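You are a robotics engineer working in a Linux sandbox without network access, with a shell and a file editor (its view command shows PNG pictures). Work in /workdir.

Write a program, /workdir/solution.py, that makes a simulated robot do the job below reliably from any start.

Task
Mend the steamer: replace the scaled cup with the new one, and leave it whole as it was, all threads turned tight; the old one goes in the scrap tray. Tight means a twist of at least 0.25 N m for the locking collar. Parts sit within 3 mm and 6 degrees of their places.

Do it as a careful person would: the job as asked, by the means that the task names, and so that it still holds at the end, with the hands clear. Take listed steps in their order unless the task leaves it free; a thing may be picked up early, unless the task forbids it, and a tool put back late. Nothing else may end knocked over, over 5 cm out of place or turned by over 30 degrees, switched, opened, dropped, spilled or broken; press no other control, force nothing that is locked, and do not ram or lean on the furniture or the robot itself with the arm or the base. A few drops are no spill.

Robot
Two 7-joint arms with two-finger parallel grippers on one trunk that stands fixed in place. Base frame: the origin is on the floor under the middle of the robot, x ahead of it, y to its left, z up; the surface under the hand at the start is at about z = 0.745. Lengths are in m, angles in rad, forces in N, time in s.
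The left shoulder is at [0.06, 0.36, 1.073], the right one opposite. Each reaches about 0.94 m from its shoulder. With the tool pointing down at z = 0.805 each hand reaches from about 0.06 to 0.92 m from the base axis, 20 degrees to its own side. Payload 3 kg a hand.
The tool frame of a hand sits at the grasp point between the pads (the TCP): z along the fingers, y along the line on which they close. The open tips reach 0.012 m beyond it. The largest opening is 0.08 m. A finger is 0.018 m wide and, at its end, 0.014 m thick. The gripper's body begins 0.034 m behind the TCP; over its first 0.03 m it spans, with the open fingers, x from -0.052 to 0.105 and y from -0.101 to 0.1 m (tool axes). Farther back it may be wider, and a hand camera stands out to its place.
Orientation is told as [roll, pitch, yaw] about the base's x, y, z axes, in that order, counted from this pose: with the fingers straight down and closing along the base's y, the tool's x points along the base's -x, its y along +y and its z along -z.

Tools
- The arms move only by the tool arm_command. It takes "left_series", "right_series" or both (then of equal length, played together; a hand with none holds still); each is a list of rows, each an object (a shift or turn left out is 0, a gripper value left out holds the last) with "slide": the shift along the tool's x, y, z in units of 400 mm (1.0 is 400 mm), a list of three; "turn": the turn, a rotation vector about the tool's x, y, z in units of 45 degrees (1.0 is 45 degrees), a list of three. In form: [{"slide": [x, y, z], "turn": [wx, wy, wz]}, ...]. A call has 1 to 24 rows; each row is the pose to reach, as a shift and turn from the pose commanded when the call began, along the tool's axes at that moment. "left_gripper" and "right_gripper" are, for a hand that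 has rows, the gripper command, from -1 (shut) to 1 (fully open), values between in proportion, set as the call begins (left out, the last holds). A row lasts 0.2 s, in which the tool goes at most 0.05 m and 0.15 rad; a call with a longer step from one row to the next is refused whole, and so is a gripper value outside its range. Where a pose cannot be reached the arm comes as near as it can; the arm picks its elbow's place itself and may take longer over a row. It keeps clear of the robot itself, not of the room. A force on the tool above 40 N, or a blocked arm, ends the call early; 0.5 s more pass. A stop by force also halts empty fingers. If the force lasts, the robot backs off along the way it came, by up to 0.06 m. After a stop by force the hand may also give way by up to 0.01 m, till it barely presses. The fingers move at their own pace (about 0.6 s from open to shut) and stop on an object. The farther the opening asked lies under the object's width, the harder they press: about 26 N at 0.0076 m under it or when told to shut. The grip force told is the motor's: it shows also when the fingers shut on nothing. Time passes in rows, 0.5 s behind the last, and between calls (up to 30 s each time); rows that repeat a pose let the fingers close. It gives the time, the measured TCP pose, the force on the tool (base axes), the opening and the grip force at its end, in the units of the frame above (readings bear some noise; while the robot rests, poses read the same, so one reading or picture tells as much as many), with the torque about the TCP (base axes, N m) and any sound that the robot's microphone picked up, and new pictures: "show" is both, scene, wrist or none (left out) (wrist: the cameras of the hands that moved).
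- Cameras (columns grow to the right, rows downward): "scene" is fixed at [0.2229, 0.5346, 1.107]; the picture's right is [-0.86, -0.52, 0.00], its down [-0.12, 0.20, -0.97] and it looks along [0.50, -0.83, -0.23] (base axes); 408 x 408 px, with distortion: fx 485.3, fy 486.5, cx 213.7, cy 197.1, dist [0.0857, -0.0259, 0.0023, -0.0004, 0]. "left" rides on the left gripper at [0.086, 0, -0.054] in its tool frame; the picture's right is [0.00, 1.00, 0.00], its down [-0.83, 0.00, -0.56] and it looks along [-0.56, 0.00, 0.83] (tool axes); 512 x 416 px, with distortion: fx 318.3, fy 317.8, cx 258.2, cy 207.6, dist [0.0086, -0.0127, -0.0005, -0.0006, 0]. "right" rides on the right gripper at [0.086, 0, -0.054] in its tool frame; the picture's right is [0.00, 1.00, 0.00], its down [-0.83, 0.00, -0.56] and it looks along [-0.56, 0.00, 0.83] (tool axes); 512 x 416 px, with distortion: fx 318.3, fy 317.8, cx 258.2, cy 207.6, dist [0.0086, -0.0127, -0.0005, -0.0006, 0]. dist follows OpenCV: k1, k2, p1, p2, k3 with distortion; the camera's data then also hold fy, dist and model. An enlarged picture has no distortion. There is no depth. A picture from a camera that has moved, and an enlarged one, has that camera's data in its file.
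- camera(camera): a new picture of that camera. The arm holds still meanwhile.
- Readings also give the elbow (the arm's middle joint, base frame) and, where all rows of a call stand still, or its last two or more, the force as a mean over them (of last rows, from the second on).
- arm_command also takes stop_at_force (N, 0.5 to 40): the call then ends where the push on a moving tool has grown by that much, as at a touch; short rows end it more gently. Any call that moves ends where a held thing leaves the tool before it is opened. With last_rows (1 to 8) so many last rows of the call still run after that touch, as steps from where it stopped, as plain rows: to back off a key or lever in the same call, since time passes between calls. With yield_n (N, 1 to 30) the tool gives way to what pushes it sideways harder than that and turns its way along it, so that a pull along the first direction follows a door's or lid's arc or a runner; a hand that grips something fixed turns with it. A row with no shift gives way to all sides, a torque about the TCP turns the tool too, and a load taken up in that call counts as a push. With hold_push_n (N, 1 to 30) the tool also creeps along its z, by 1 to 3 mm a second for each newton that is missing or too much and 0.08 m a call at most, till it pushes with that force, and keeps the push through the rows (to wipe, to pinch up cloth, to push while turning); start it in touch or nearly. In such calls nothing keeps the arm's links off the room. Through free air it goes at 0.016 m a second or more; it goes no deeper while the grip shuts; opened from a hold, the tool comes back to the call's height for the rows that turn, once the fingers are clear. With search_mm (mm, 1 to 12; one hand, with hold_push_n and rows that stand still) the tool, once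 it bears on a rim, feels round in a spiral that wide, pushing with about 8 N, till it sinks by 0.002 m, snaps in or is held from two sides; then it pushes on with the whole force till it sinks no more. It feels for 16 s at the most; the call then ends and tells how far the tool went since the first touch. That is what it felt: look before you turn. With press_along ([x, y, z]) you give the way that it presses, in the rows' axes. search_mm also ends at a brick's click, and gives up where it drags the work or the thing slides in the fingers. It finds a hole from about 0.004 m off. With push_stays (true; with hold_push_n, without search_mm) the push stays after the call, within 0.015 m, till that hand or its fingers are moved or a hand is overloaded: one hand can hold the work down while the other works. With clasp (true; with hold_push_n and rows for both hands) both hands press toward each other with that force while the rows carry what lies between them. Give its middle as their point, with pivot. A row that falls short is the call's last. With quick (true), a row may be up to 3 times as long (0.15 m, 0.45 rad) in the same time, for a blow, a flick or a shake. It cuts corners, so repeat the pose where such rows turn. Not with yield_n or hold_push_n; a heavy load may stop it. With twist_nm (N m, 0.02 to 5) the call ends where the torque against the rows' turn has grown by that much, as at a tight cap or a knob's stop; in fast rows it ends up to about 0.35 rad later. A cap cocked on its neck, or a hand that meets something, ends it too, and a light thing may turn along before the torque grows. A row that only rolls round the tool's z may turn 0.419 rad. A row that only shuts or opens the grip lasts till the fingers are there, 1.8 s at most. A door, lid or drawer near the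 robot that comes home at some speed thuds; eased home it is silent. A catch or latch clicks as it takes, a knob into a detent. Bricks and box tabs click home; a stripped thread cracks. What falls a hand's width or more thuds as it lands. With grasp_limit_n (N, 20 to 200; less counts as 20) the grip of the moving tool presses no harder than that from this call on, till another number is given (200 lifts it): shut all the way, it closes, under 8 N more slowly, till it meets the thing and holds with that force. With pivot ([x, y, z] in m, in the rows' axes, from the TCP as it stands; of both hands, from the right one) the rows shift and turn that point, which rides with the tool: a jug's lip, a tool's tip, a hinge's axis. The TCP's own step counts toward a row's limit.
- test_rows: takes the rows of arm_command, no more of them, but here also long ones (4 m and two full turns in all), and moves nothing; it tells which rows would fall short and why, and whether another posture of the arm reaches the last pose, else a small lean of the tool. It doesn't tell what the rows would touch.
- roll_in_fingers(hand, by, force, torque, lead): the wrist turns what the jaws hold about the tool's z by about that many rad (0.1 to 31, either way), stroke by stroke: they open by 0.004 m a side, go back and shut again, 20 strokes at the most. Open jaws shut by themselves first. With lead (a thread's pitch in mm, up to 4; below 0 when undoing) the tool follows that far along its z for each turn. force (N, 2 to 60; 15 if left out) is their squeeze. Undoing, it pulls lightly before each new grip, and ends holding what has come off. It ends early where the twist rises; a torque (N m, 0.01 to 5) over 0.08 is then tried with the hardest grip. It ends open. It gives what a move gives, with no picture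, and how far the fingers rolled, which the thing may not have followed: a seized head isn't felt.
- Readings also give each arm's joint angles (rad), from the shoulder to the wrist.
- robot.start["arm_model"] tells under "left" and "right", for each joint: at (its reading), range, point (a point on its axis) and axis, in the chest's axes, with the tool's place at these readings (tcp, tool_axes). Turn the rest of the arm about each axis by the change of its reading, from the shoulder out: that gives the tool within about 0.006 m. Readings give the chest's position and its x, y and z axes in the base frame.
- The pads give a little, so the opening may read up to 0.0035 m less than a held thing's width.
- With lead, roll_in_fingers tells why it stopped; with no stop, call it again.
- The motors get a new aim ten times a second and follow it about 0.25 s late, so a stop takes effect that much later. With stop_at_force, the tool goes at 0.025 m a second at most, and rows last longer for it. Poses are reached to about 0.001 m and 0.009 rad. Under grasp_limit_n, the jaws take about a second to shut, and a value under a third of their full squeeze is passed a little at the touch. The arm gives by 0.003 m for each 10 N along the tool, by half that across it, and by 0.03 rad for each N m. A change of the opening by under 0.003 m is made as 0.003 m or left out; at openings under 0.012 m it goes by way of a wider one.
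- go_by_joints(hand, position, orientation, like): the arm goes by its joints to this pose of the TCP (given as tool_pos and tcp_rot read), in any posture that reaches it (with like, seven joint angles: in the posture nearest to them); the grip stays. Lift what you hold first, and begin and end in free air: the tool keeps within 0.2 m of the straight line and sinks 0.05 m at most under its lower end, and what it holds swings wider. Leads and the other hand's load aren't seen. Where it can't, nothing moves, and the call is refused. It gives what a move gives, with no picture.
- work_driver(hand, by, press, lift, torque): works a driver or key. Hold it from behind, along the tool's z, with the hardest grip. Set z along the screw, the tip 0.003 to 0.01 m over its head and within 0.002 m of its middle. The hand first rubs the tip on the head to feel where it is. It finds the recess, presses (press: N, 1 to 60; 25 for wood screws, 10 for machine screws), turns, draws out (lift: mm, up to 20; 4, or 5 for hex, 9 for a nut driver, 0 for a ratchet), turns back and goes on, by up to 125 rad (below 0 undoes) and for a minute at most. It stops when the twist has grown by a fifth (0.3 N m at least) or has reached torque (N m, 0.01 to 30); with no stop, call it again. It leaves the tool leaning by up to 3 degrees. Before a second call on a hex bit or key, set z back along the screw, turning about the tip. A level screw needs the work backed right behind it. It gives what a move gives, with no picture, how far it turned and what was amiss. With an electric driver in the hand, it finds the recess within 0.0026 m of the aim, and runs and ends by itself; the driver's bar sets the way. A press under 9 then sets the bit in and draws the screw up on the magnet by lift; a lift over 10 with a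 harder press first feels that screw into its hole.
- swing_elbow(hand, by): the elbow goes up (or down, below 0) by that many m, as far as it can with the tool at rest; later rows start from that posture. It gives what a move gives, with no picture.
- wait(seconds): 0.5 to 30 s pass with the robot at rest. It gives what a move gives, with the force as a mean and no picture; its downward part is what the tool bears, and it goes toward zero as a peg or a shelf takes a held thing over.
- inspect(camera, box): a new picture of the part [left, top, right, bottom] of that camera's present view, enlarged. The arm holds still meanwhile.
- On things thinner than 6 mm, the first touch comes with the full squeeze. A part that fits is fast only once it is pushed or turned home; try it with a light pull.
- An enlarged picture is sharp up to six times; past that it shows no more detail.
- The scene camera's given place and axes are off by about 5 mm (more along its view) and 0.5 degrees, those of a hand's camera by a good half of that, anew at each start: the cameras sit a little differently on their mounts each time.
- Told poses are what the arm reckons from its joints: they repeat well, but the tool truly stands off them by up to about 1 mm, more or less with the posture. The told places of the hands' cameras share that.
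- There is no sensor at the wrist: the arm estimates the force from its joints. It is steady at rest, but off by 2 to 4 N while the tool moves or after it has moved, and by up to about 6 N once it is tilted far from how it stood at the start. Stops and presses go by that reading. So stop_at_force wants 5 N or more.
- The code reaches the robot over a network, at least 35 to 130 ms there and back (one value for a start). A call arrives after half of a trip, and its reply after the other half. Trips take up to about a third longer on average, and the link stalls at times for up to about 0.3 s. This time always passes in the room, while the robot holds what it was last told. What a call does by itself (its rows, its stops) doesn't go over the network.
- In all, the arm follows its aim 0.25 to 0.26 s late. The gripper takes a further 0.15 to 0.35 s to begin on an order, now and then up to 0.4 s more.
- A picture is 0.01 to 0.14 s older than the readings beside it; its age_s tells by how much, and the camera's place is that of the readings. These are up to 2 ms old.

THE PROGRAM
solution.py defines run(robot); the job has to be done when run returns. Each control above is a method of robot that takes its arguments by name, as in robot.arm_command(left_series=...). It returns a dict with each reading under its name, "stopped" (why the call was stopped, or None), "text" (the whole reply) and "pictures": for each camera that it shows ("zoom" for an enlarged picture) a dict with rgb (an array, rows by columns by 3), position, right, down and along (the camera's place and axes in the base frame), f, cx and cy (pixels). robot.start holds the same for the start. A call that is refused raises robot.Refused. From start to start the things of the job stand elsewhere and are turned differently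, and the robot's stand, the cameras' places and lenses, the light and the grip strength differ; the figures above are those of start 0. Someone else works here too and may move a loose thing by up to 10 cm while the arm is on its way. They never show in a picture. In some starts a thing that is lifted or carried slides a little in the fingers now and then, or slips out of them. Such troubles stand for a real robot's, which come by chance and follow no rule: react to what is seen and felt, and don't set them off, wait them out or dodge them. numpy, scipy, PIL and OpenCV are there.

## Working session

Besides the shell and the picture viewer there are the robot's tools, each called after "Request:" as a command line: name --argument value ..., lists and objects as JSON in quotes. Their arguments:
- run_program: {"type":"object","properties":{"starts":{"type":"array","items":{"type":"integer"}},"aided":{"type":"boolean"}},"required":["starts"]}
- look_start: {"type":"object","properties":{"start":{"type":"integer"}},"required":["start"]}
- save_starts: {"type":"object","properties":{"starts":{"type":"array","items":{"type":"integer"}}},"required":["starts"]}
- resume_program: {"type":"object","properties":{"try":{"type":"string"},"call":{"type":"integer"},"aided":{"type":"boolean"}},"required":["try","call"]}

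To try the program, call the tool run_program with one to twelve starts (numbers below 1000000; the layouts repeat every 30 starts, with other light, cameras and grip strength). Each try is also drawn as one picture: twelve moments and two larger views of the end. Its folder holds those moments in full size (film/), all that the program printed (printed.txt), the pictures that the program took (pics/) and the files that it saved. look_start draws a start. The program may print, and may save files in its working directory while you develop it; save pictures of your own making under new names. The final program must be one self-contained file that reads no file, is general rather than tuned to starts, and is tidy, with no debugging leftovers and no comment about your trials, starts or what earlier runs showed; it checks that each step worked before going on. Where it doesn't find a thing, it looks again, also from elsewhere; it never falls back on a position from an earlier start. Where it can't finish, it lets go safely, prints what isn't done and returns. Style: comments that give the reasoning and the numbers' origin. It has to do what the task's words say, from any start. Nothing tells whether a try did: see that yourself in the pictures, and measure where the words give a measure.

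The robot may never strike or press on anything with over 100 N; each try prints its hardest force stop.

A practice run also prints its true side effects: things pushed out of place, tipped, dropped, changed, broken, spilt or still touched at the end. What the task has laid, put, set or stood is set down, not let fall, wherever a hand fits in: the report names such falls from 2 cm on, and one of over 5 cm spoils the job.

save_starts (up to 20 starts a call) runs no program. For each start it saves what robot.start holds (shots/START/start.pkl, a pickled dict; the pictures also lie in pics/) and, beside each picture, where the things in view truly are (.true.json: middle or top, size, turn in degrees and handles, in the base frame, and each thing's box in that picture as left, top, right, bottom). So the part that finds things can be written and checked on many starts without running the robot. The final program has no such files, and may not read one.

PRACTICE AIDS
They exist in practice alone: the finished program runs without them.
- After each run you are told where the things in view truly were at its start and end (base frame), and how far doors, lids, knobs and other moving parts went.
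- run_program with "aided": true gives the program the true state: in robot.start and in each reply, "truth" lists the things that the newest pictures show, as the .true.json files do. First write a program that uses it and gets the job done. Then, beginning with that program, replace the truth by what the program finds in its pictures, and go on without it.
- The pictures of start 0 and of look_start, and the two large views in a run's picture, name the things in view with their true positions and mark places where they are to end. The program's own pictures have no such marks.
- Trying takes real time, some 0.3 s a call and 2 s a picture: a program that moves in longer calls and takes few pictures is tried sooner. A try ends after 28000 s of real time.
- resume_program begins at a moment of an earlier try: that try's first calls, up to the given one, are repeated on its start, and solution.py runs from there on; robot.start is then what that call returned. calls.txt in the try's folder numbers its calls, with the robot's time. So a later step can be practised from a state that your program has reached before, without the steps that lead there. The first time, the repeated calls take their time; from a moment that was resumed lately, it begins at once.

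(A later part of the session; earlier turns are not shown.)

```bash
cd /workdir && ls && wc -l src/*.py && cat dev/build.sh && ls runs | tail -5
```

```text
dev
pics
runs
shots
solution.py
src
start0
trace.txt
   69 src/a_head.py
  166 src/b_shapes.py
  283 src/c_vision.py
  181 src/d_arm.py
  795 src/e_job.py
 1494 total
#!/bin/bash
cd /workdir; cat src/[a-e]_*.py "$@" > solution.py; python3 -m pyflakes solution.py 2>/dev/null; python3 -c "import ast;ast.parse(open('solution.py').read())"
057_start145
057_start146
057_start147
057_start148
057_start149
```

```bash
cd /workdir && cat src/a_head.py src/b_shapes.py
```

```text
"""Mend the steamer: take off hood, collar and basket, swap the cup, and build it up again.

Every part is round, so each is described by its section. The hand cameras match the outline
of that section to the edges in a picture, which gives a part's place to a few tenths of a
millimetre once a camera's error on its mount has been measured. The fits need that: the cup
has only 0.5 mm of play in the base.
"""
import cv2
import numpy as np
from scipy.spatial.transform import Rotation

UP = np.array([0.0, 0.0, 1.0])
TABLE = 0.745           # given with the task
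BOARD = TABLE + 0.0085  # the work board is a plate of that thickness
TRAY_FLOOR = BOARD + 0.004
TRAY_RIM = BOARD + 0.022


class Stuck(Exception):
    """A step cannot be finished."""


class Mishap(Exception):
    """A step went wrong in a way that a fresh look and a new try may put right."""


def turn(vector):
    """Rotation matrix (or a stack of them) of a rotation vector."""
    return Rotation.from_rotvec(vector).as_matrix()


def tipped(heading, tilt):
    """Axes whose z is tipped from the vertical by `tilt`, toward `heading`."""
    return turn(heading * UP) @ turn([0, tilt, 0])


def tip_between(a, b):
    """The smallest rotation vector that takes one direction to another."""
    return np.cross(a, b) / np.sinc(np.arccos(np.clip(a @ b, -1, 1)) / np.pi)


def turn_of(matrix):
    return Rotation.from_matrix(matrix).as_rotvec()


def unit(vector):
    return vector / np.linalg.norm(vector, axis=-1, keepdims=True)


def wrap(angle):
    return (angle + np.pi) % (2 * np.pi) - np.pi


def apart(a, b):
    """Distance as seen from above."""
    return np.linalg.norm((np.asarray(a)[..., :2] - np.asarray(b)[..., :2]), axis=-1)


def beside(point, start, end):
    """Distance from the straight way between two places, as seen from above."""
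    way = (end - start) * [1, 1, 0]
    share = ((point - start) * way).sum(axis=-1) / ((way * way).sum(axis=-1) + 1e-9)
    return apart(point, start + np.clip(share, 0, 1)[..., None] * way)


def lattice(*axes):
    return np.stack(np.meshgrid(*axes, indexing='ij'), axis=-1).reshape(-1, len(axes))


# ---------------------------------------------------------------------------------- the parts

class Pose:
    """Where a round part is: the middle of its foot, and a frame whose z is its axis."""

    def __init__(self, foot, frame=np.eye(3)):
        self.foot, self.frame = np.array(foot, float), frame

    def to_world(self, points):
        return points @ self.frame.T + self.foot

    def to_local(self, points):
        return (points - self.foot) @ self.frame

    def moved(self, step):
        """Shifted by step[:3] and turned about the foot by step[3:], in base axes."""
        return Pose(self.foot + step[:3], turn(step[3:]) @ self.frame)

    def raised(self, height):
        return Pose(self.to_world(height * UP), self.frame)

    @property
    def axis(self):
        return self.frame[:, 2]

    @property
    def tilt(self):
        return np.arccos(np.clip(self.axis[2], -1, 1))

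    @property
    def heading(self):
        """The way that its x axis points if it stands, or its top if it lies."""
        return np.arctan2(-self.frame[0, 1], self.frame[1, 1])


# What a corner of a section shows in a picture: an edge only where it is the silhouette,
# an edge from wherever it is seen, or nothing to rely on.
SOFT, SHARP, NONE = range(3)


class Shape:
    """A solid of revolution, from the corners (radius mm, height mm, kind) of its section."""

    CELL = 0.00025

    def __init__(self, *corners):
        self.section = np.array([corner[:2] for corner in corners]) / 1000
        self.kinds = [corner[2] for corner in corners]
        self.radius, self.height = self.section.max(axis=0)
        solid = np.zeros((int(self.height / self.CELL) + 4, int(self.radius / self.CELL) + 4), np.uint8)
        cv2.fillPoly(solid, [np.round(self.section / self.CELL).astype(np.int32) + [0, 1]], 1)
        # A cell smaller all round, so that a ray which only grazes the surface is not hidden.
        self.solid = cv2.erode(solid, np.ones((3, 3), np.uint8)) > 0
        self.skin = np.vstack([np.linspace(a, b, int(np.linalg.norm(b - a) / 0.005) + 1, endpoint=False)
                               for a, b in zip(self.section, self.section[1:])])

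    def middle(self, pose):
        return pose.to_world(self.height / 2 * UP)

    def resting(self, spot, heading=0.0, tilt=0.0):
        """Its pose with its middle over a spot of a level surface, tipped by `tilt` toward `heading`."""
        frame = tipped(heading, tilt)
        lift = (self.section @ [np.sin(tilt), -np.cos(tilt)]).max()
        return Pose(spot + lift * UP - self.height / 2 * frame[:, 2] * [1, 1, 0], frame)

    def width_at(self, height):
        """Between two pads at that height."""
        return 2 * self.skin[abs(self.skin[:, 1] - height) < 0.006, 0].max()

    def distance(self, points):
        """From points (in its own frame) to its surface."""
        flat = np.c_[np.hypot(points[:, 0], points[:, 1]), points[:, 2]]
        return np.linalg.norm(flat[:, None] - self.skin, axis=2).min(axis=1)

    def surface(self):
        """Points spread over it, for keeping it clear of other things."""
        r, z, angle = *self.skin[::2].T[:, :, None], np.linspace(0, 2 * np.pi, 12, endpoint=False)
        return np.stack([r * np.cos(angle), r * np.sin(angle), z + 0 * angle], axis=-1).reshape(-1, 3)

    def hides(self, points, eye):
        """Which points lie behind the solid as seen from the eye (both in its own frame)."""
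        rays = unit(eye - points)
        middle, size = self.height / 2 * UP, np.hypot(self.radius, self.height / 2)
        nearest = ((middle - points) * rays).sum(axis=1)
        passes = np.linalg.norm(points + nearest[:, None] * rays - middle, axis=1) < size
        steps = np.maximum(nearest[passes, None] + np.arange(-size, size, 0.001), 0.002)
        way = points[passes, None] + steps[..., None] * rays[passes, None]
        rows = np.round(way[..., 2] / self.CELL).astype(int) + 1
        cols = np.round(np.hypot(way[..., 0], way[..., 1]) / self.CELL).astype(int)
        passes[passes] = self.solid[np.clip(rows, 0, self.solid.shape[0] - 1),
                                    np.minimum(cols, self.solid.shape[1] - 1)].any(axis=1)
        return passes

    def edges(self, eye, spacing):
        """Points and directions of the edges that an eye would see if nothing hid them."""
        along = unit(np.diff(self.section, axis=0))
        normals = np.c_[along[:, 1], -along[:, 0]]
        away, bearing = max(np.hypot(eye[0], eye[1]), 1e-6), np.arctan2(eye[1], eye[0])
        points, directions = [], []
        for i in range(1, len(self.section) - 1):
            (r, z), kind = self.section[i], self.kinds[i]
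            if kind == SHARP or (kind == SOFT and along[i] @ normals[i - 1] < 0):
                # The corner's circle is a silhouette where just one of its two faces is seen.
                angle = np.linspace(0, 2 * np.pi, int(2 * np.pi * r / spacing) + 8, endpoint=False)
                sight = np.c_[away * np.cos(angle) - r, np.full(len(angle), eye[2] - z)]
                before, after = sight @ normals[i - 1] > 0, sight @ normals[i] > 0
                angle = angle[before | after if kind == SHARP else before != after] + bearing
                points.append(np.c_[r * np.cos(angle), r * np.sin(angle), np.full(len(angle), z)])
                directions.append(np.c_[-np.sin(angle), np.cos(angle), np.zeros(len(angle))])
            if NONE not in self.kinds[i:i + 2] and normals[i, 0] > 0.1:
                # An outer face has two straight silhouettes, where the sight is tangent to it.
                cosine = (r - normals[i, 1] / normals[i, 0] * (eye[2] - z)) / away
                side = self.section[i + 1] - self.section[i]
                count = int(np.linalg.norm(side) / spacing + 0.7)
                if abs(cosine) < 1 and count:
                    line = self.section[i] + np.outer((np.arange(count) + 0.5) / count, side)
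                    for angle in bearing + np.arccos(cosine) * np.array([1, -1]):
                        plane = np.array([[np.cos(angle), np.sin(angle), 0], UP])
                        points.append(line @ plane)
                        directions.append(np.tile(along[i] @ plane, (count, 1)))
        return np.vstack(points), np.vstack(directions)


# The sections were measured from pictures taken all round each part.
BASE = Shape((0, 0, NONE), (60, 0, NONE), (60, 4, NONE), (64.2, 4.5, SOFT), (64, 11.5, NONE),
             (63.7, 12.6, SHARP), (63.4, 22, SOFT), (62.6, 32, SOFT), (62.1, 38, SOFT), (58.6, 48, SOFT),
             (51.8, 61, SOFT), (48.2, 68.5, SOFT), (46, 71.7, SOFT), (34, 74.5, NONE), (32.5, 75, NONE),
             (32.3, 85.3, SOFT), (28, 85, NONE), (26.4, 83.8, SHARP), (26.5, 45, NONE), (0, 45, NONE))
CUP = Shape((0, 0, NONE), (25.8, 0, SHARP), (26, 53.9, SHARP), (23, 53.9, SHARP), (23, 3, NONE), (0, 3, NONE))
BASKET = Shape((0, 0, NONE), (21.5, 0, SOFT), (22, 16, SOFT), (26.2, 16.4, SOFT), (26, 28, NONE),
               (25, 28.1, NONE), (24.8, 31.3, SHARP), (4, 31.5, NONE), (4, 37, NONE), (6.9, 37.3, SOFT),
               (6.5, 49, SOFT), (0, 49, NONE))  # with the vent lid on it
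BARE_BASKET = Shape((0, 0, NONE), (20, 0, SHARP), (22, 2, SOFT), (22, 16, SOFT), (26.2, 16.4, SHARP),
                    (26.1, 28, SHARP), (0, 28, NONE))  # from outside only, so it fits with or without the lid
LID = Shape((0, 0, NONE), (18.5, 0, SHARP), (19, 5, NONE), (25, 5, SOFT), (24.8, 8.3, SHARP), (4, 8.5, NONE),
            (4, 14, NONE), (6.9, 14.3, SOFT), (6.5, 26, SOFT), (0, 26, NONE))
COLLAR = Shape((0, 0, NONE), (37.4, 0, SOFT), (37.6, 14, SOFT), (30.8, 21.5, SOFT), (30.6, 43.3, SOFT),
               (27.4, 43.6, SOFT), (27.6, 60, SOFT), (23.2, 61.2, SOFT), (22.7, 73, SOFT), (18.8, 73, SHARP),
               (19, 30, NONE), (0, 30, NONE))
HOOD = Shape((0, 0, NONE), (26, 0, SOFT), (26, 18, SOFT), (59.5, 84.5, SOFT), (62.2, 84.6, SOFT),
             (62.9, 87.5, SOFT), (61.5, 89.5, SOFT), (60, 89.4, SOFT), (58.9, 88.4, SOFT), (58.4, 86.9, SOFT),
             (58, 85, NONE), (24, 19, NONE), (0, 19, NONE))
HOOD_SLOPE = np.arctan2(59.5 - 26, 84.5 - 18)  # of its wall, from the vertical


class Part:
    """A part that gets carried. `rest`, `seat` and `entry` are heights of its foot above the base's."""

    def __init__(self, name, shape, entry, rest, seat, grip_height, width, tilts, waists):
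        self.name, self.shape = name, shape
        self.entry = entry              # where it first meets what it goes on or into
        self.rest = rest                # where it stops under its own weight
        self.seat = seat                # where it belongs
        self.grip_height = grip_height  # of the TCP above its foot
        self.width = width              # between the pads
        self.tilts = tilts              # at which it may come to rest after a fall
        self.waists = waists            # heights above its foot where it can then be gripped
        self.pose = None                # while it is off the steamer and in no hand
        self.fallen = False             # so it need not be upright
        self.lost = False               # not seen since its fall

    @property
    def body(self):
        return [(self.shape, 0.0)]
```

```bash
cd /workdir && cat src/c_vision.py
```

```text
# ------------------------------------------------------------------------------------- seeing

# A body is a list of (shape, height of its foot) on one axis. Blockers are (shape, pose).

def height_of(body):
    return max(height + shape.height for shape, height in body)


class View:
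    """A picture with its camera's geometry; `mount` is the camera's shift and turn on its mount."""

    def __init__(self, picture, mount, gap=4):
        self.picture = picture
        self.gap = gap  # px between the points of an outline
        self.remount(mount)
        smooth = cv2.GaussianBlur(picture['rgb'].astype(np.float32) / 255, (0, 0), 0.9)
        self.lab = cv2.cvtColor(smooth, cv2.COLOR_RGB2Lab)
        self.dx = cv2.Sobel(self.lab, cv2.CV_32F, 1, 0, scale=1 / 8)
        self.dy = cv2.Sobel(self.lab, cv2.CV_32F, 0, 1, scale=1 / 8)
        # The edges' direction as a doubled angle. Any slope well over the sensor's noise (1.5
        # Lab units a pixel) counts in full, so light and contrast hardly matter.
        slope = self.dx + 1j * self.dy
        self.grain = (slope ** 2).sum(axis=2) / ((abs(slope) ** 2).sum(axis=2) + 1.5 ** 2)

    def remount(self, mount):
        told = np.array([self.picture[key] for key in ('right', 'down', 'along')])
        self.mount = mount
        self.eye = self.picture['position'] + mount[:3] @ told
        self.axes = turn(mount[3:]) @ told

    def shrunk(self, factor):
        """The same at a smaller size, where edges are wider and a fit converges from farther off."""
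        p = self.picture
        rgb = cv2.resize(p['rgb'], None, fx=1 / factor, fy=1 / factor, interpolation=cv2.INTER_AREA)
        return View(dict(p, rgb=rgb, f=p['f'] / factor, fy=p['fy'] / factor, cx=(p['cx'] + 0.5) / factor - 0.5,
                         cy=(p['cy'] + 0.5) / factor - 0.5), self.mount, self.gap / factor)

    def project(self, points):
        p = self.picture
        k1, k2, p1, p2, _ = p['dist']
        local = (points - self.eye) @ self.axes.T
        depth = np.maximum(local[..., 2], 1e-3)
        x, y = local[..., 0] / depth, local[..., 1] / depth
        r2 = np.minimum(x * x + y * y, 2.0)  # far outside the picture the lens model folds back
        gain = 1 + k1 * r2 + k2 * r2 * r2 + 2 * (p1 * y + p2 * x)
        return np.stack([p['cx'] + p['f'] * (x * gain + p2 * r2), p['cy'] + p['fy'] * (y * gain + p1 * r2)], axis=-1)

    def inside(self, pixels, margin=4):
        return ((pixels >= margin) & (pixels < np.array(self.grain.shape[::-1]) - 1 - margin)).all(axis=-1)

    @staticmethod
    def sample(image, pixels):
        return cv2.remap(image, pixels.astype(np.float32), None, cv2.INTER_CUBIC)

    def outline(self, body, pose, blockers=(), thin=1):
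        """A body's visible edge points, in its own frame, and their normals in the picture."""
        eye = pose.to_local(self.eye)
        spacing = thin * self.gap * np.linalg.norm(eye) / self.picture['f']
        edges = [shape.edges(eye - height * UP, spacing) for shape, height in body]
        points = np.vstack([edge[0] + height * UP for edge, (_, height) in zip(edges, body)])
        directions = np.vstack([edge[1] for edge in edges])
        world = pose.to_world(points)
        pixels = self.project(world)
        seen = self.inside(pixels)
        for shape, where in [(shape, pose.raised(height)) for shape, height in body] + list(blockers):
            seen[seen] = ~shape.hides(where.to_local(world[seen]), where.to_local(self.eye))
        tangents = self.project(pose.to_world(points + 1e-4 * directions)) - pixels
        return points[seen], unit(tangents[seen, ::-1] * [1, -1] + 1e-12)

    def agreement(self, points, normals, weights=None):
        """How well the picture's edges run along an outline: 0 by chance, 1 at best."""
        (rows, cols), pixels = self.grain.shape, self.project(points)
        u, v = np.round(np.moveaxis(pixels, -1, 0)).astype(int)
        grain = self.grain[np.clip(v, 0, rows - 1), np.clip(u, 0, cols - 1)] * self.inside(pixels, 0)
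        along = (grain * (normals[..., 0] - 1j * normals[..., 1]) ** 2).real
        return along.mean(axis=-1) if weights is None else along @ weights

    def match(self, points, normals, reach):
        """The picture's edge across each outline point, within about `reach` px, and its weight."""
        pixels, offsets = self.project(points), np.arange(-2 * reach, 2 * reach + 0.1, 0.25)
        lines = pixels[:, None] + offsets[:, None] * normals[:, None]
        strength = np.linalg.norm(self.sample(self.dx, lines) * normals[:, 0, None, None]
                                  + self.sample(self.dy, lines) * normals[:, 1, None, None], axis=2)
        left, mid, right, offsets = strength[:, :-2], strength[:, 1:-1], strength[:, 2:], offsets[1:-1]
        merit = mid * (mid >= left) * (mid > right) * np.exp(-0.5 * (offsets / reach) ** 2)
        best = np.arange(len(pixels)), merit.argmax(axis=1)
        left, mid, right = left[best], mid[best], right[best]
        peak = offsets[best[1]] + 0.125 * np.clip((right - left) / np.maximum(2 * mid - left - right, 1e-6), -1, 1)
        return pixels + peak[:, None] * normals, (merit[best] > 0) * mid ** 2 / (mid ** 2 + 3.0 ** 2)


FIXED = 1e-6  # the spread of a number that a fit is not to change
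STANDING = np.array([0.005, 0.005, 0.001, FIXED, FIXED, FIXED])
LYING = np.array([0.005, 0.005, 0.001, FIXED, FIXED, 0.1])
FREE = np.array([0.005, 0.005, 0.005, 0.05, 0.05, 0.05])
FEW = 25      # fewer outline points than this prove nothing
CHANCE = 0.3  # the agreement that the best of many wrong fits reaches
SURE = 0.5    # right ones, from close by, reach 0.6 and more


def solve(residuals, weights, start, sigma, scale):
    """Robust least squares for a few small corrections; `sigma` tells how large each may be."""
    x = start.copy()
    for _ in range(3):
        now = residuals(x)
        slopes = np.stack([(residuals(x + 1e-3 * step) - now) / 1e-3 for step in np.diag(sigma)], axis=1)
        trust = weights / (1 + (now / scale) ** 2)
        normal = slopes.T @ (slopes * trust[:, None]) + np.eye(len(x))
        x = x - sigma * np.linalg.solve(normal, slopes.T @ (trust * now) + x / sigma)
    return x


def misfit(view, points, normals, targets):
    """How far outline points lie off their edges, in px."""
    return ((view.project(points) - targets) * normals).sum(axis=1)


def fit(views, body, pose, sigma, blockers=()):
    """Settle a nearly right pose on the edges in some pictures. Gives (worst agreement, pose)."""
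    step = np.zeros(6)
    for reach in (2.5, 1.5, 1.0):
        now = pose.moved(step)
        outlines = [(view, *view.outline(body, now, blockers)) for view in views]
        if min(len(points) for _, points, _ in outlines) < FEW:
            return 0.0, pose
        targets, weights = zip(*(view.match(now.to_world(points), normals, reach) for view, points, normals in outlines))

        def residuals(x):
            return np.concatenate([misfit(view, pose.moved(x).to_world(points), normals, target)
                                   for (view, points, normals), target in zip(outlines, targets)])

        step = solve(residuals, np.concatenate(weights), step, sigma, 0.4 * reach)
    pose = pose.moved(step)
    return min(view.agreement(pose.to_world(points), normals) for view, points, normals in outlines), pose


def slide(view, body, pose, span, blockers=()):
    """The best place for a body within `span` of a pose, at the same height. Gives (agreement, pose)."""
    points, normals = view.outline(body, pose, blockers, thin=2)
    if len(points) < FEW:
        return 0.0, pose
    # An edge is some 4 px wide in `grain`, so steps of 1.5 px cannot jump over it.
    count = int(span * view.picture['f'] / np.linalg.norm(pose.foot - view.eye) / 1.5) + 1
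    steps = np.linspace(-span, span, 2 * count + 1)
    shifts = lattice(steps, steps, [0.0])
    # Each sixth of the way round counts alike, or one long edge, such as the board's, would pass for the whole.
    around = view.project(pose.to_world(points)) - view.project(pose.to_world(height_of(body) / 2 * UP))
    sixth = (np.arctan2(*around.T) * 3 / np.pi + 3).astype(int) % 6
    weights = 1 / (6 * np.maximum(np.bincount(sixth), 2)[sixth])
    scores = view.agreement(pose.to_world(points) + shifts[:, None], normals, weights)
    return scores.max(), Pose(pose.foot + shifts[scores.argmax()], pose.frame)


def scan(view, body, around, span, blockers=()):
    """Places within `span` of a pose where a body may be, the likeliest first."""
    # The outline changes with the place, so it is drawn anew for each tile of 40 mm.
    steps = 0.04 * np.arange(-round(span / 0.04), round(span / 0.04) + 1)
    tiles = [Pose(around.foot + shift, around.frame) for shift in lattice(steps, steps, [0.0])]
    found = [slide(view, body, tile, 0.02, blockers) for tile in tiles if view.inside(view.project(tile.foot))]
    return sorted(found, key=lambda hit: -hit[0])


def vacant(shape, pose, things):
    """Whether a shape can be there, beside the things that rest on the table."""
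    return all(apart(shape.middle(pose), other.middle(where)) > 0.65 * (shape.radius + other.radius)
               for other, where in things if other.middle(where)[2] < BOARD + 0.05)


def likeliest(view, body, starts, blockers):
    """The best sure fit from several starts on the table, each up to 20 mm off, or None.

    Best is the one that explains the most edge beyond chance: by agreement alone a cup would
    do as well upside down, which only leaves out the edge of its mouth.
    """
    half = view.shrunk(2)  # shows a faint edge better, such as the scaled cup's on the wood
    hits = [fit([half], body, slide(half, body, start, 0.02, blockers)[1], LYING, blockers) for start in starts]
    hits = [fit([view], body, pose, LYING, blockers) for score, pose in hits
            if score > SURE and vacant(body[0][0], pose, blockers)]
    evidence = [(score - CHANCE) * len(view.outline(body, pose, blockers)[0]) for score, pose in hits]
    return hits[np.argmax(evidence)][1] if hits and max(evidence) > FEW else None


def attitudes(shape, spot, tilts):
    """The poses in which a shape may rest on a spot; a fit takes up what lies between them."""
    return [shape.resting(spot, heading, tilt) for tilt in tilts
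            for heading in (np.arange(24) * np.pi / 12 if 0 < tilt < np.pi else [0.0])]


def calibrate(views, body, poses, mount):
    """A camera's error on its mount, from views of one body that stood still.

    `poses` are the places that each view alone gives. They differ because the error turns
    with the hand, and only the true mount makes them agree. Gives (worst agreement, mount, pose).
    """
    start = Pose(np.mean([pose.foot for pose in poses], axis=0) * [1, 1, 0] + BOARD * UP)
    sigma = np.array([0.004] * 3 + [0.007] * 3 + [0.01, 0.01, 0.0007])  # from the task's figures
    x = np.r_[mount, np.zeros(3)]
    for view in views:
        view.remount(mount)
    for reach in (2.0, 2.0, 1.5, 1.0):
        outlines = [view.outline(body, pose) for view, pose in zip(views, poses)]
        matches = [view.match(pose.to_world(points), normals, reach)
                   for view, pose, (points, normals) in zip(views, poses, outlines)]

        def residuals(x):
            errors = []
            for view, (points, normals), (targets, _) in zip(views, outlines, matches):
                view.remount(x[:6])
                errors.append(misfit(view, start.to_world(points) + x[6:], normals, targets))
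            return np.concatenate(errors)

        weights = np.concatenate([weight for _, weight in matches])
        for scale in (10.0, 2.0, 0.4 * reach):
            x = solve(residuals, weights, x, sigma, scale)
        residuals(x)
        poses = [Pose(start.foot + x[6:])] * len(views)
    worst = min(view.agreement(poses[0].to_world(points), normals) for view, (points, normals) in zip(views, outlines))
    return worst, x[:6], poses[0]


def find_held(view, body, pose, tool):
    """The pose of a held part that was at `pose` and may have slid. Gives (agreement, pose).

    The pads fix it across the fingers, so it can only have moved in their plane: it is sought
    there in a picture a third the size, whose edges are wide enough for steps of 1.5 mm.
    """
    coarse = view.shrunk(3)
    points, normals = coarse.outline(body, pose, thin=1.5)
    if len(points) < FEW:
        return 0.0, pose
    steps = np.arange(-8, 9) * 0.0015
    shifts = lattice(steps, [0.0], steps) @ tool.frame.T
    best = -1.0, pose
    for angle in np.arange(-14, 15) * 0.025:
        swing = turn(angle * tool.frame[:, 1])
        swung = Pose(tool.foot + swing @ (pose.foot - tool.foot), swing @ pose.frame)
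        scores = coarse.agreement(swung.to_world(points) + shifts[:, None], normals)
        if scores.max() > best[0]:
            best = scores.max(), Pose(swung.foot + shifts[scores.argmax()], swung.frame)
    starts = pose, fit([coarse], body, best[1], FREE)[1]
    return max((fit([view], body, start, FREE) for start in starts), key=lambda hit: hit[0])


def lid_on(view, basket):
    """Whether the basket's rim is covered: bare, it is green, with a Lab a of about -30."""
    angles = np.arange(24) * np.pi / 12
    rim = basket.to_world(np.c_[0.022 * np.cos(angles), 0.022 * np.sin(angles), np.full(24, 0.03)])
    return np.mean(view.sample(view.lab, view.project(rim[None]))[0, :, 1] < -15) < 0.25


CELL = 0.0025
MAP_X, MAP_Y = np.arange(0.25, 1.05, CELL), np.arange(-0.75, 0.75, CELL)


def colour_map(view, height):
    """Strength and hue (degrees) of the Lab colour over the table, as it lies at that height."""
    pixels = view.project(lattice(MAP_X, MAP_Y, [height])).reshape(len(MAP_X), len(MAP_Y), 2)
    _, a, b = np.moveaxis(view.sample(view.lab, pixels), 2, 0)
    return np.hypot(a, b), np.degrees(np.arctan2(b, a))


def find_tray(view):
    """The middle of the floor of the red tray (110 x 130 mm), or None if it is not all seen."""
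    # The tray's hue is about 40 degrees; the wood's is over 65, and the pink collar is too small.
    strength, hue = colour_map(view, TRAY_RIM)
    red = ((strength > 22) & (hue > 25) & (hue < 56)).astype(np.uint8)
    red = cv2.morphologyEx(red, cv2.MORPH_OPEN, np.ones((2, 2), np.uint8))
    for contour in cv2.findContours(red, cv2.RETR_EXTERNAL, cv2.CHAIN_APPROX_SIMPLE)[0]:
        (col, line), size, _ = cv2.minAreaRect(contour)
        short, long = np.sort(size) * CELL
        if 0.098 < short < 0.14 and 0.118 < long < 0.16:
            return np.array([MAP_X[0] + line * CELL, MAP_Y[0] + col * CELL, TRAY_FLOOR])
    return None


def bare_spots(views):
    """Places with 55 mm of bare wood all round: the widest foot has a radius of 38 mm."""
    maps = [colour_map(view, TABLE) for view in views]
    wood = np.any([(strength > 20) & (hue > 60) & (hue < 100) for strength, hue in maps], axis=0)
    room = cv2.distanceTransform(np.pad(wood, 1).astype(np.uint8), cv2.DIST_L2, 5)[1:-1, 1:-1] * CELL
    return lattice(MAP_X[::4], MAP_Y[::4], [TABLE])[room[::4, ::4].ravel() > 0.055]
```

```bash
cd /workdir && cat src/d_arm.py
```

```text
# ------------------------------------------------------------------------------------- moving

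DOWN = np.diag([-1.0, 1.0, -1.0])        # the tool's axes with the fingers straight down
CAMERA = np.array([0.086, 0.0, -0.054])  # in the tool's frame
OPEN = 0.08
EASY_REACH = 0.70                        # shoulder to wrist; the two links add up to 0.719 m


def facing(heading, lean=0.0, spin=0.0):
    """Tool axes: the fingers lean toward `heading`, and the hand is spun about them."""
    return tipped(heading, -lean) @ turn(spin * UP) @ DOWN


def row(shift=np.zeros(3), spin=np.zeros(3)):
    """A row of arm_command, from metres and radians."""
    return {'slide': (np.asarray(shift) / 0.4).tolist(), 'turn': (np.asarray(spin) / (np.pi / 4)).tolist()}


class Arm:
    """One arm, its camera and what it holds."""

    def __init__(self, robot, side):
        self.robot, self.side = robot, side
        self.outward = 1 if side == 'left' else -1
        self.shoulder = np.array([0.06, 0.36 * self.outward, 1.073])
        # The last joint's range is lopsided: this is the hand's spin in the middle of it.
        self.easy_spin = self.outward * np.mean(robot.start['arm_model'][side]['range'][6])
        self.reply = robot.start
        self.mount, self.calibrated = np.zeros(6), False
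        self.load = None  # the part in the fingers
        self.hold = None  # and its pose in the tool's frame
        self.span = OPEN  # the width of what the fingers are to hold

    def read(self, name):
        return np.array(self.reply[f'{self.side}_{name}'], float)

    @property
    def place(self):
        return self.read('tool_pos')

    @property
    def frame(self):
        return Rotation.from_euler('xyz', self.read('tcp_rot')).as_matrix() @ DOWN

    @property
    def width(self):
        return float(self.read('grip_width'))

    @property
    def opening(self):
        """Of the fingers, to pass round what they are to hold."""
        return float(np.clip(self.span + 0.02, 0.03, OPEN))

    def heard(self, sound):
        return any(line.startswith('heard') and sound in line for line in self.reply['text'].split('\n'))

    def heading(self, point):
        return np.arctan2(*(point - self.shoulder)[1::-1])

    def stretch(self, place, frame):
        """From the shoulder to the wrist, which lies 0.21 m behind the TCP and 0.088 m off its axis."""
        arm = place - 0.21 * frame[:, 2] - self.shoulder
        along = arm @ frame[:, 2]
        return np.hypot(along, np.linalg.norm(arm - along * frame[:, 2]) - 0.088)

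    def twist(self, place, frame):
        """About how far the last joint stands from the middle of its range at that pose."""
        _, _, z, w = Rotation.from_matrix(frame @ DOWN.T).as_quat()
        return wrap(2 * np.arctan2(z, w) - self.heading(place) - self.easy_spin)

    def swing(self, place, frame):
        """The turn to that pose, as (angle, axes at a share of it).

        The fingers' axis takes the shortest way, which keeps the wrist within reach, and the hand
        rolls about it the way round that the last joint allows.
        """
        first = self.frame
        yaw = self.twist(place, frame) + self.heading(place) - self.twist(self.place, first) - self.heading(self.place)
        tip = tip_between(first[:, 2], frame[:, 2])
        roll = wrap(turn_of(first.T @ turn(-tip) @ frame)[2] + yaw) - yaw
        return np.hypot(np.linalg.norm(tip), roll), lambda share: turn(share * tip) @ first @ turn(share * roll * UP)

    def row_to(self, place, frame):
        return row((place - self.place) @ self.frame, turn_of(self.frame.T @ frame))

    def reaches(self, place, frame):
        """Whether the arm can get there by way of a point above it, clear of the robot itself."""
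        above = place + 0.05 * UP
        poses = ((self.place + above) / 2, self.swing(place, frame)[1](0.5)), (above, frame), (place, frame)
        rows = [self.row_to(*pose) for pose in poses]
        return 'fall short' not in self.robot.test_rows(**{f'{self.side}_series': rows})['text']

    def load_pose(self):
        return Pose(self.place + self.frame @ self.hold.foot, self.frame @ self.hold.frame)

    def note_load(self, pose):
        self.hold = Pose((pose.foot - self.place) @ self.frame, self.frame.T @ pose.frame)

    def carrying(self, pose):
        """The tool's place and axes at which the load has that pose."""
        frame = pose.frame @ self.hold.frame.T
        return pose.foot - frame @ self.hold.foot, frame

    def points(self):
        """Points over the fingers, the gripper's body, the wrist and the load, in the tool's frame."""
        half = self.width / 2 if self.load else 0.036
        fingers = [[x, side * (half + y), z] for x in (-0.009, 0.009) for side in (-1, 1)
                   for y, z in ((0, 0.012), (0.014, 0.012), (0.018, -0.005), (0.026, -0.02))]
        bar = lattice([-0.035, 0, 0.035], np.linspace(-0.1, 0.1, 9), [-0.034, -0.064])
        camera = lattice([-0.052, 0.06, 0.083, 0.105], [-0.03, 0, 0.03], [-0.034, -0.064])
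        wrist = [[0.06 * np.cos(angle), 0.06 * np.sin(angle), z]
                 for angle in np.arange(8) * np.pi / 4 for z in (-0.1, -0.15, -0.2, -0.25)]
        load = self.hold.to_world(self.load.shape.surface()) if self.load else np.zeros((0, 3))
        return np.vstack([fingers, bar, camera, wrist, load])

    def grips(self):
        """The pads give by up to 3.5 mm, and a stepped part may sit on a narrower or wider step."""
        return max(self.span - 0.012, 0.001) < self.width < self.span + 0.008

    def play(self, rows, opening=None, **options):
        """Run rows; tells whether the call was stopped. Notices a load that has got away."""
        options[f'{self.side}_series'] = rows
        if opening is not None:
            options[f'{self.side}_gripper'] = 2 * opening / OPEN - 1
        self.reply = self.robot.arm_command(**options)
        stopped = self.reply['stopped'] or ''
        if self.load and ('left the tool' in stopped or not self.grips()):
            part, self.load = self.load, None
            part.pose, part.fallen, part.lost = self.load_pose(), True, True
            raise Mishap(f'the {part.name} slipped out of the fingers')
        return bool(stopped)

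    def set_fingers(self, opening):
        self.play([row()], opening)

    def move(self, place, frame=None, pace=0.04, **options):
        """In a straight line from the measured pose, `pace` m a row; tells whether it was stopped."""
        frame = self.frame if frame is None else frame
        while True:
            angle, axes = self.swing(place, frame)
            count = int(max(np.linalg.norm(place - self.place) / pace, angle / 0.125)) + 1
            shares = np.minimum(np.arange(1, min(count + 1, 24) + 1) / count, 1)  # the last row settles
            rows = [self.row_to(self.place + share * (place - self.place), axes(share)) for share in shares]
            stopped = self.play(rows, **options)
            if stopped or count < 24 or 'out of reach' in self.reply['text']:
                return stopped

    def go(self, place, frame=None, pace=0.04):
        """A move through free air, which has to arrive.

        Each move lands within about 0.5 mm, however short it is, so nothing finer is corrected.
        """
        frame = self.frame if frame is None else frame
        for allowed in (0.002, 0.003, 0.005):
            if self.move(place, frame, pace):
                raise Mishap(f'the {self.side} arm was stopped: {self.reply["stopped"]}')
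            if np.linalg.norm(place - self.place) < allowed:
                return
        raise Mishap(f'the {self.side} arm cannot get to {place.round(2)}')

    def roll(self, angle, pace, **options):
        """Turn about the tool's axis; over 0 is anticlockwise seen from above. Gives (stopped, angle)."""
        before = self.frame
        count = int(np.ceil(abs(angle) / pace))
        stopped = self.play([row(spin=-angle * UP * (i + 1) / count) for i in range(count)], **options)
        turned = turn_of(self.frame @ before.T)[2]
        return stopped, turned + 2 * np.pi * round((angle / 2 - turned) / (2 * np.pi))

    def press(self, force, rows=6, **options):
        """Bear straight down with that force."""
        self.play([row()] * rows, hold_push_n=force, press_along=(-UP @ self.frame).tolist(), **options)

    def tuck_elbow(self):
        """Bring the elbow back over the arm if it has wandered, toward a wall or the other arm."""
        aside = (self.read('elbow') - self.shoulder)[1] * self.outward
        if aside > 0.09 or abs(self.read('joint angles')[2]) > 1.2:
            self.reply = self.robot.swing_elbow(hand=self.side, by=0.2)

    def look(self):
        return View(self.robot.camera(camera=self.side)['pictures'][self.side], self.mount)
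```

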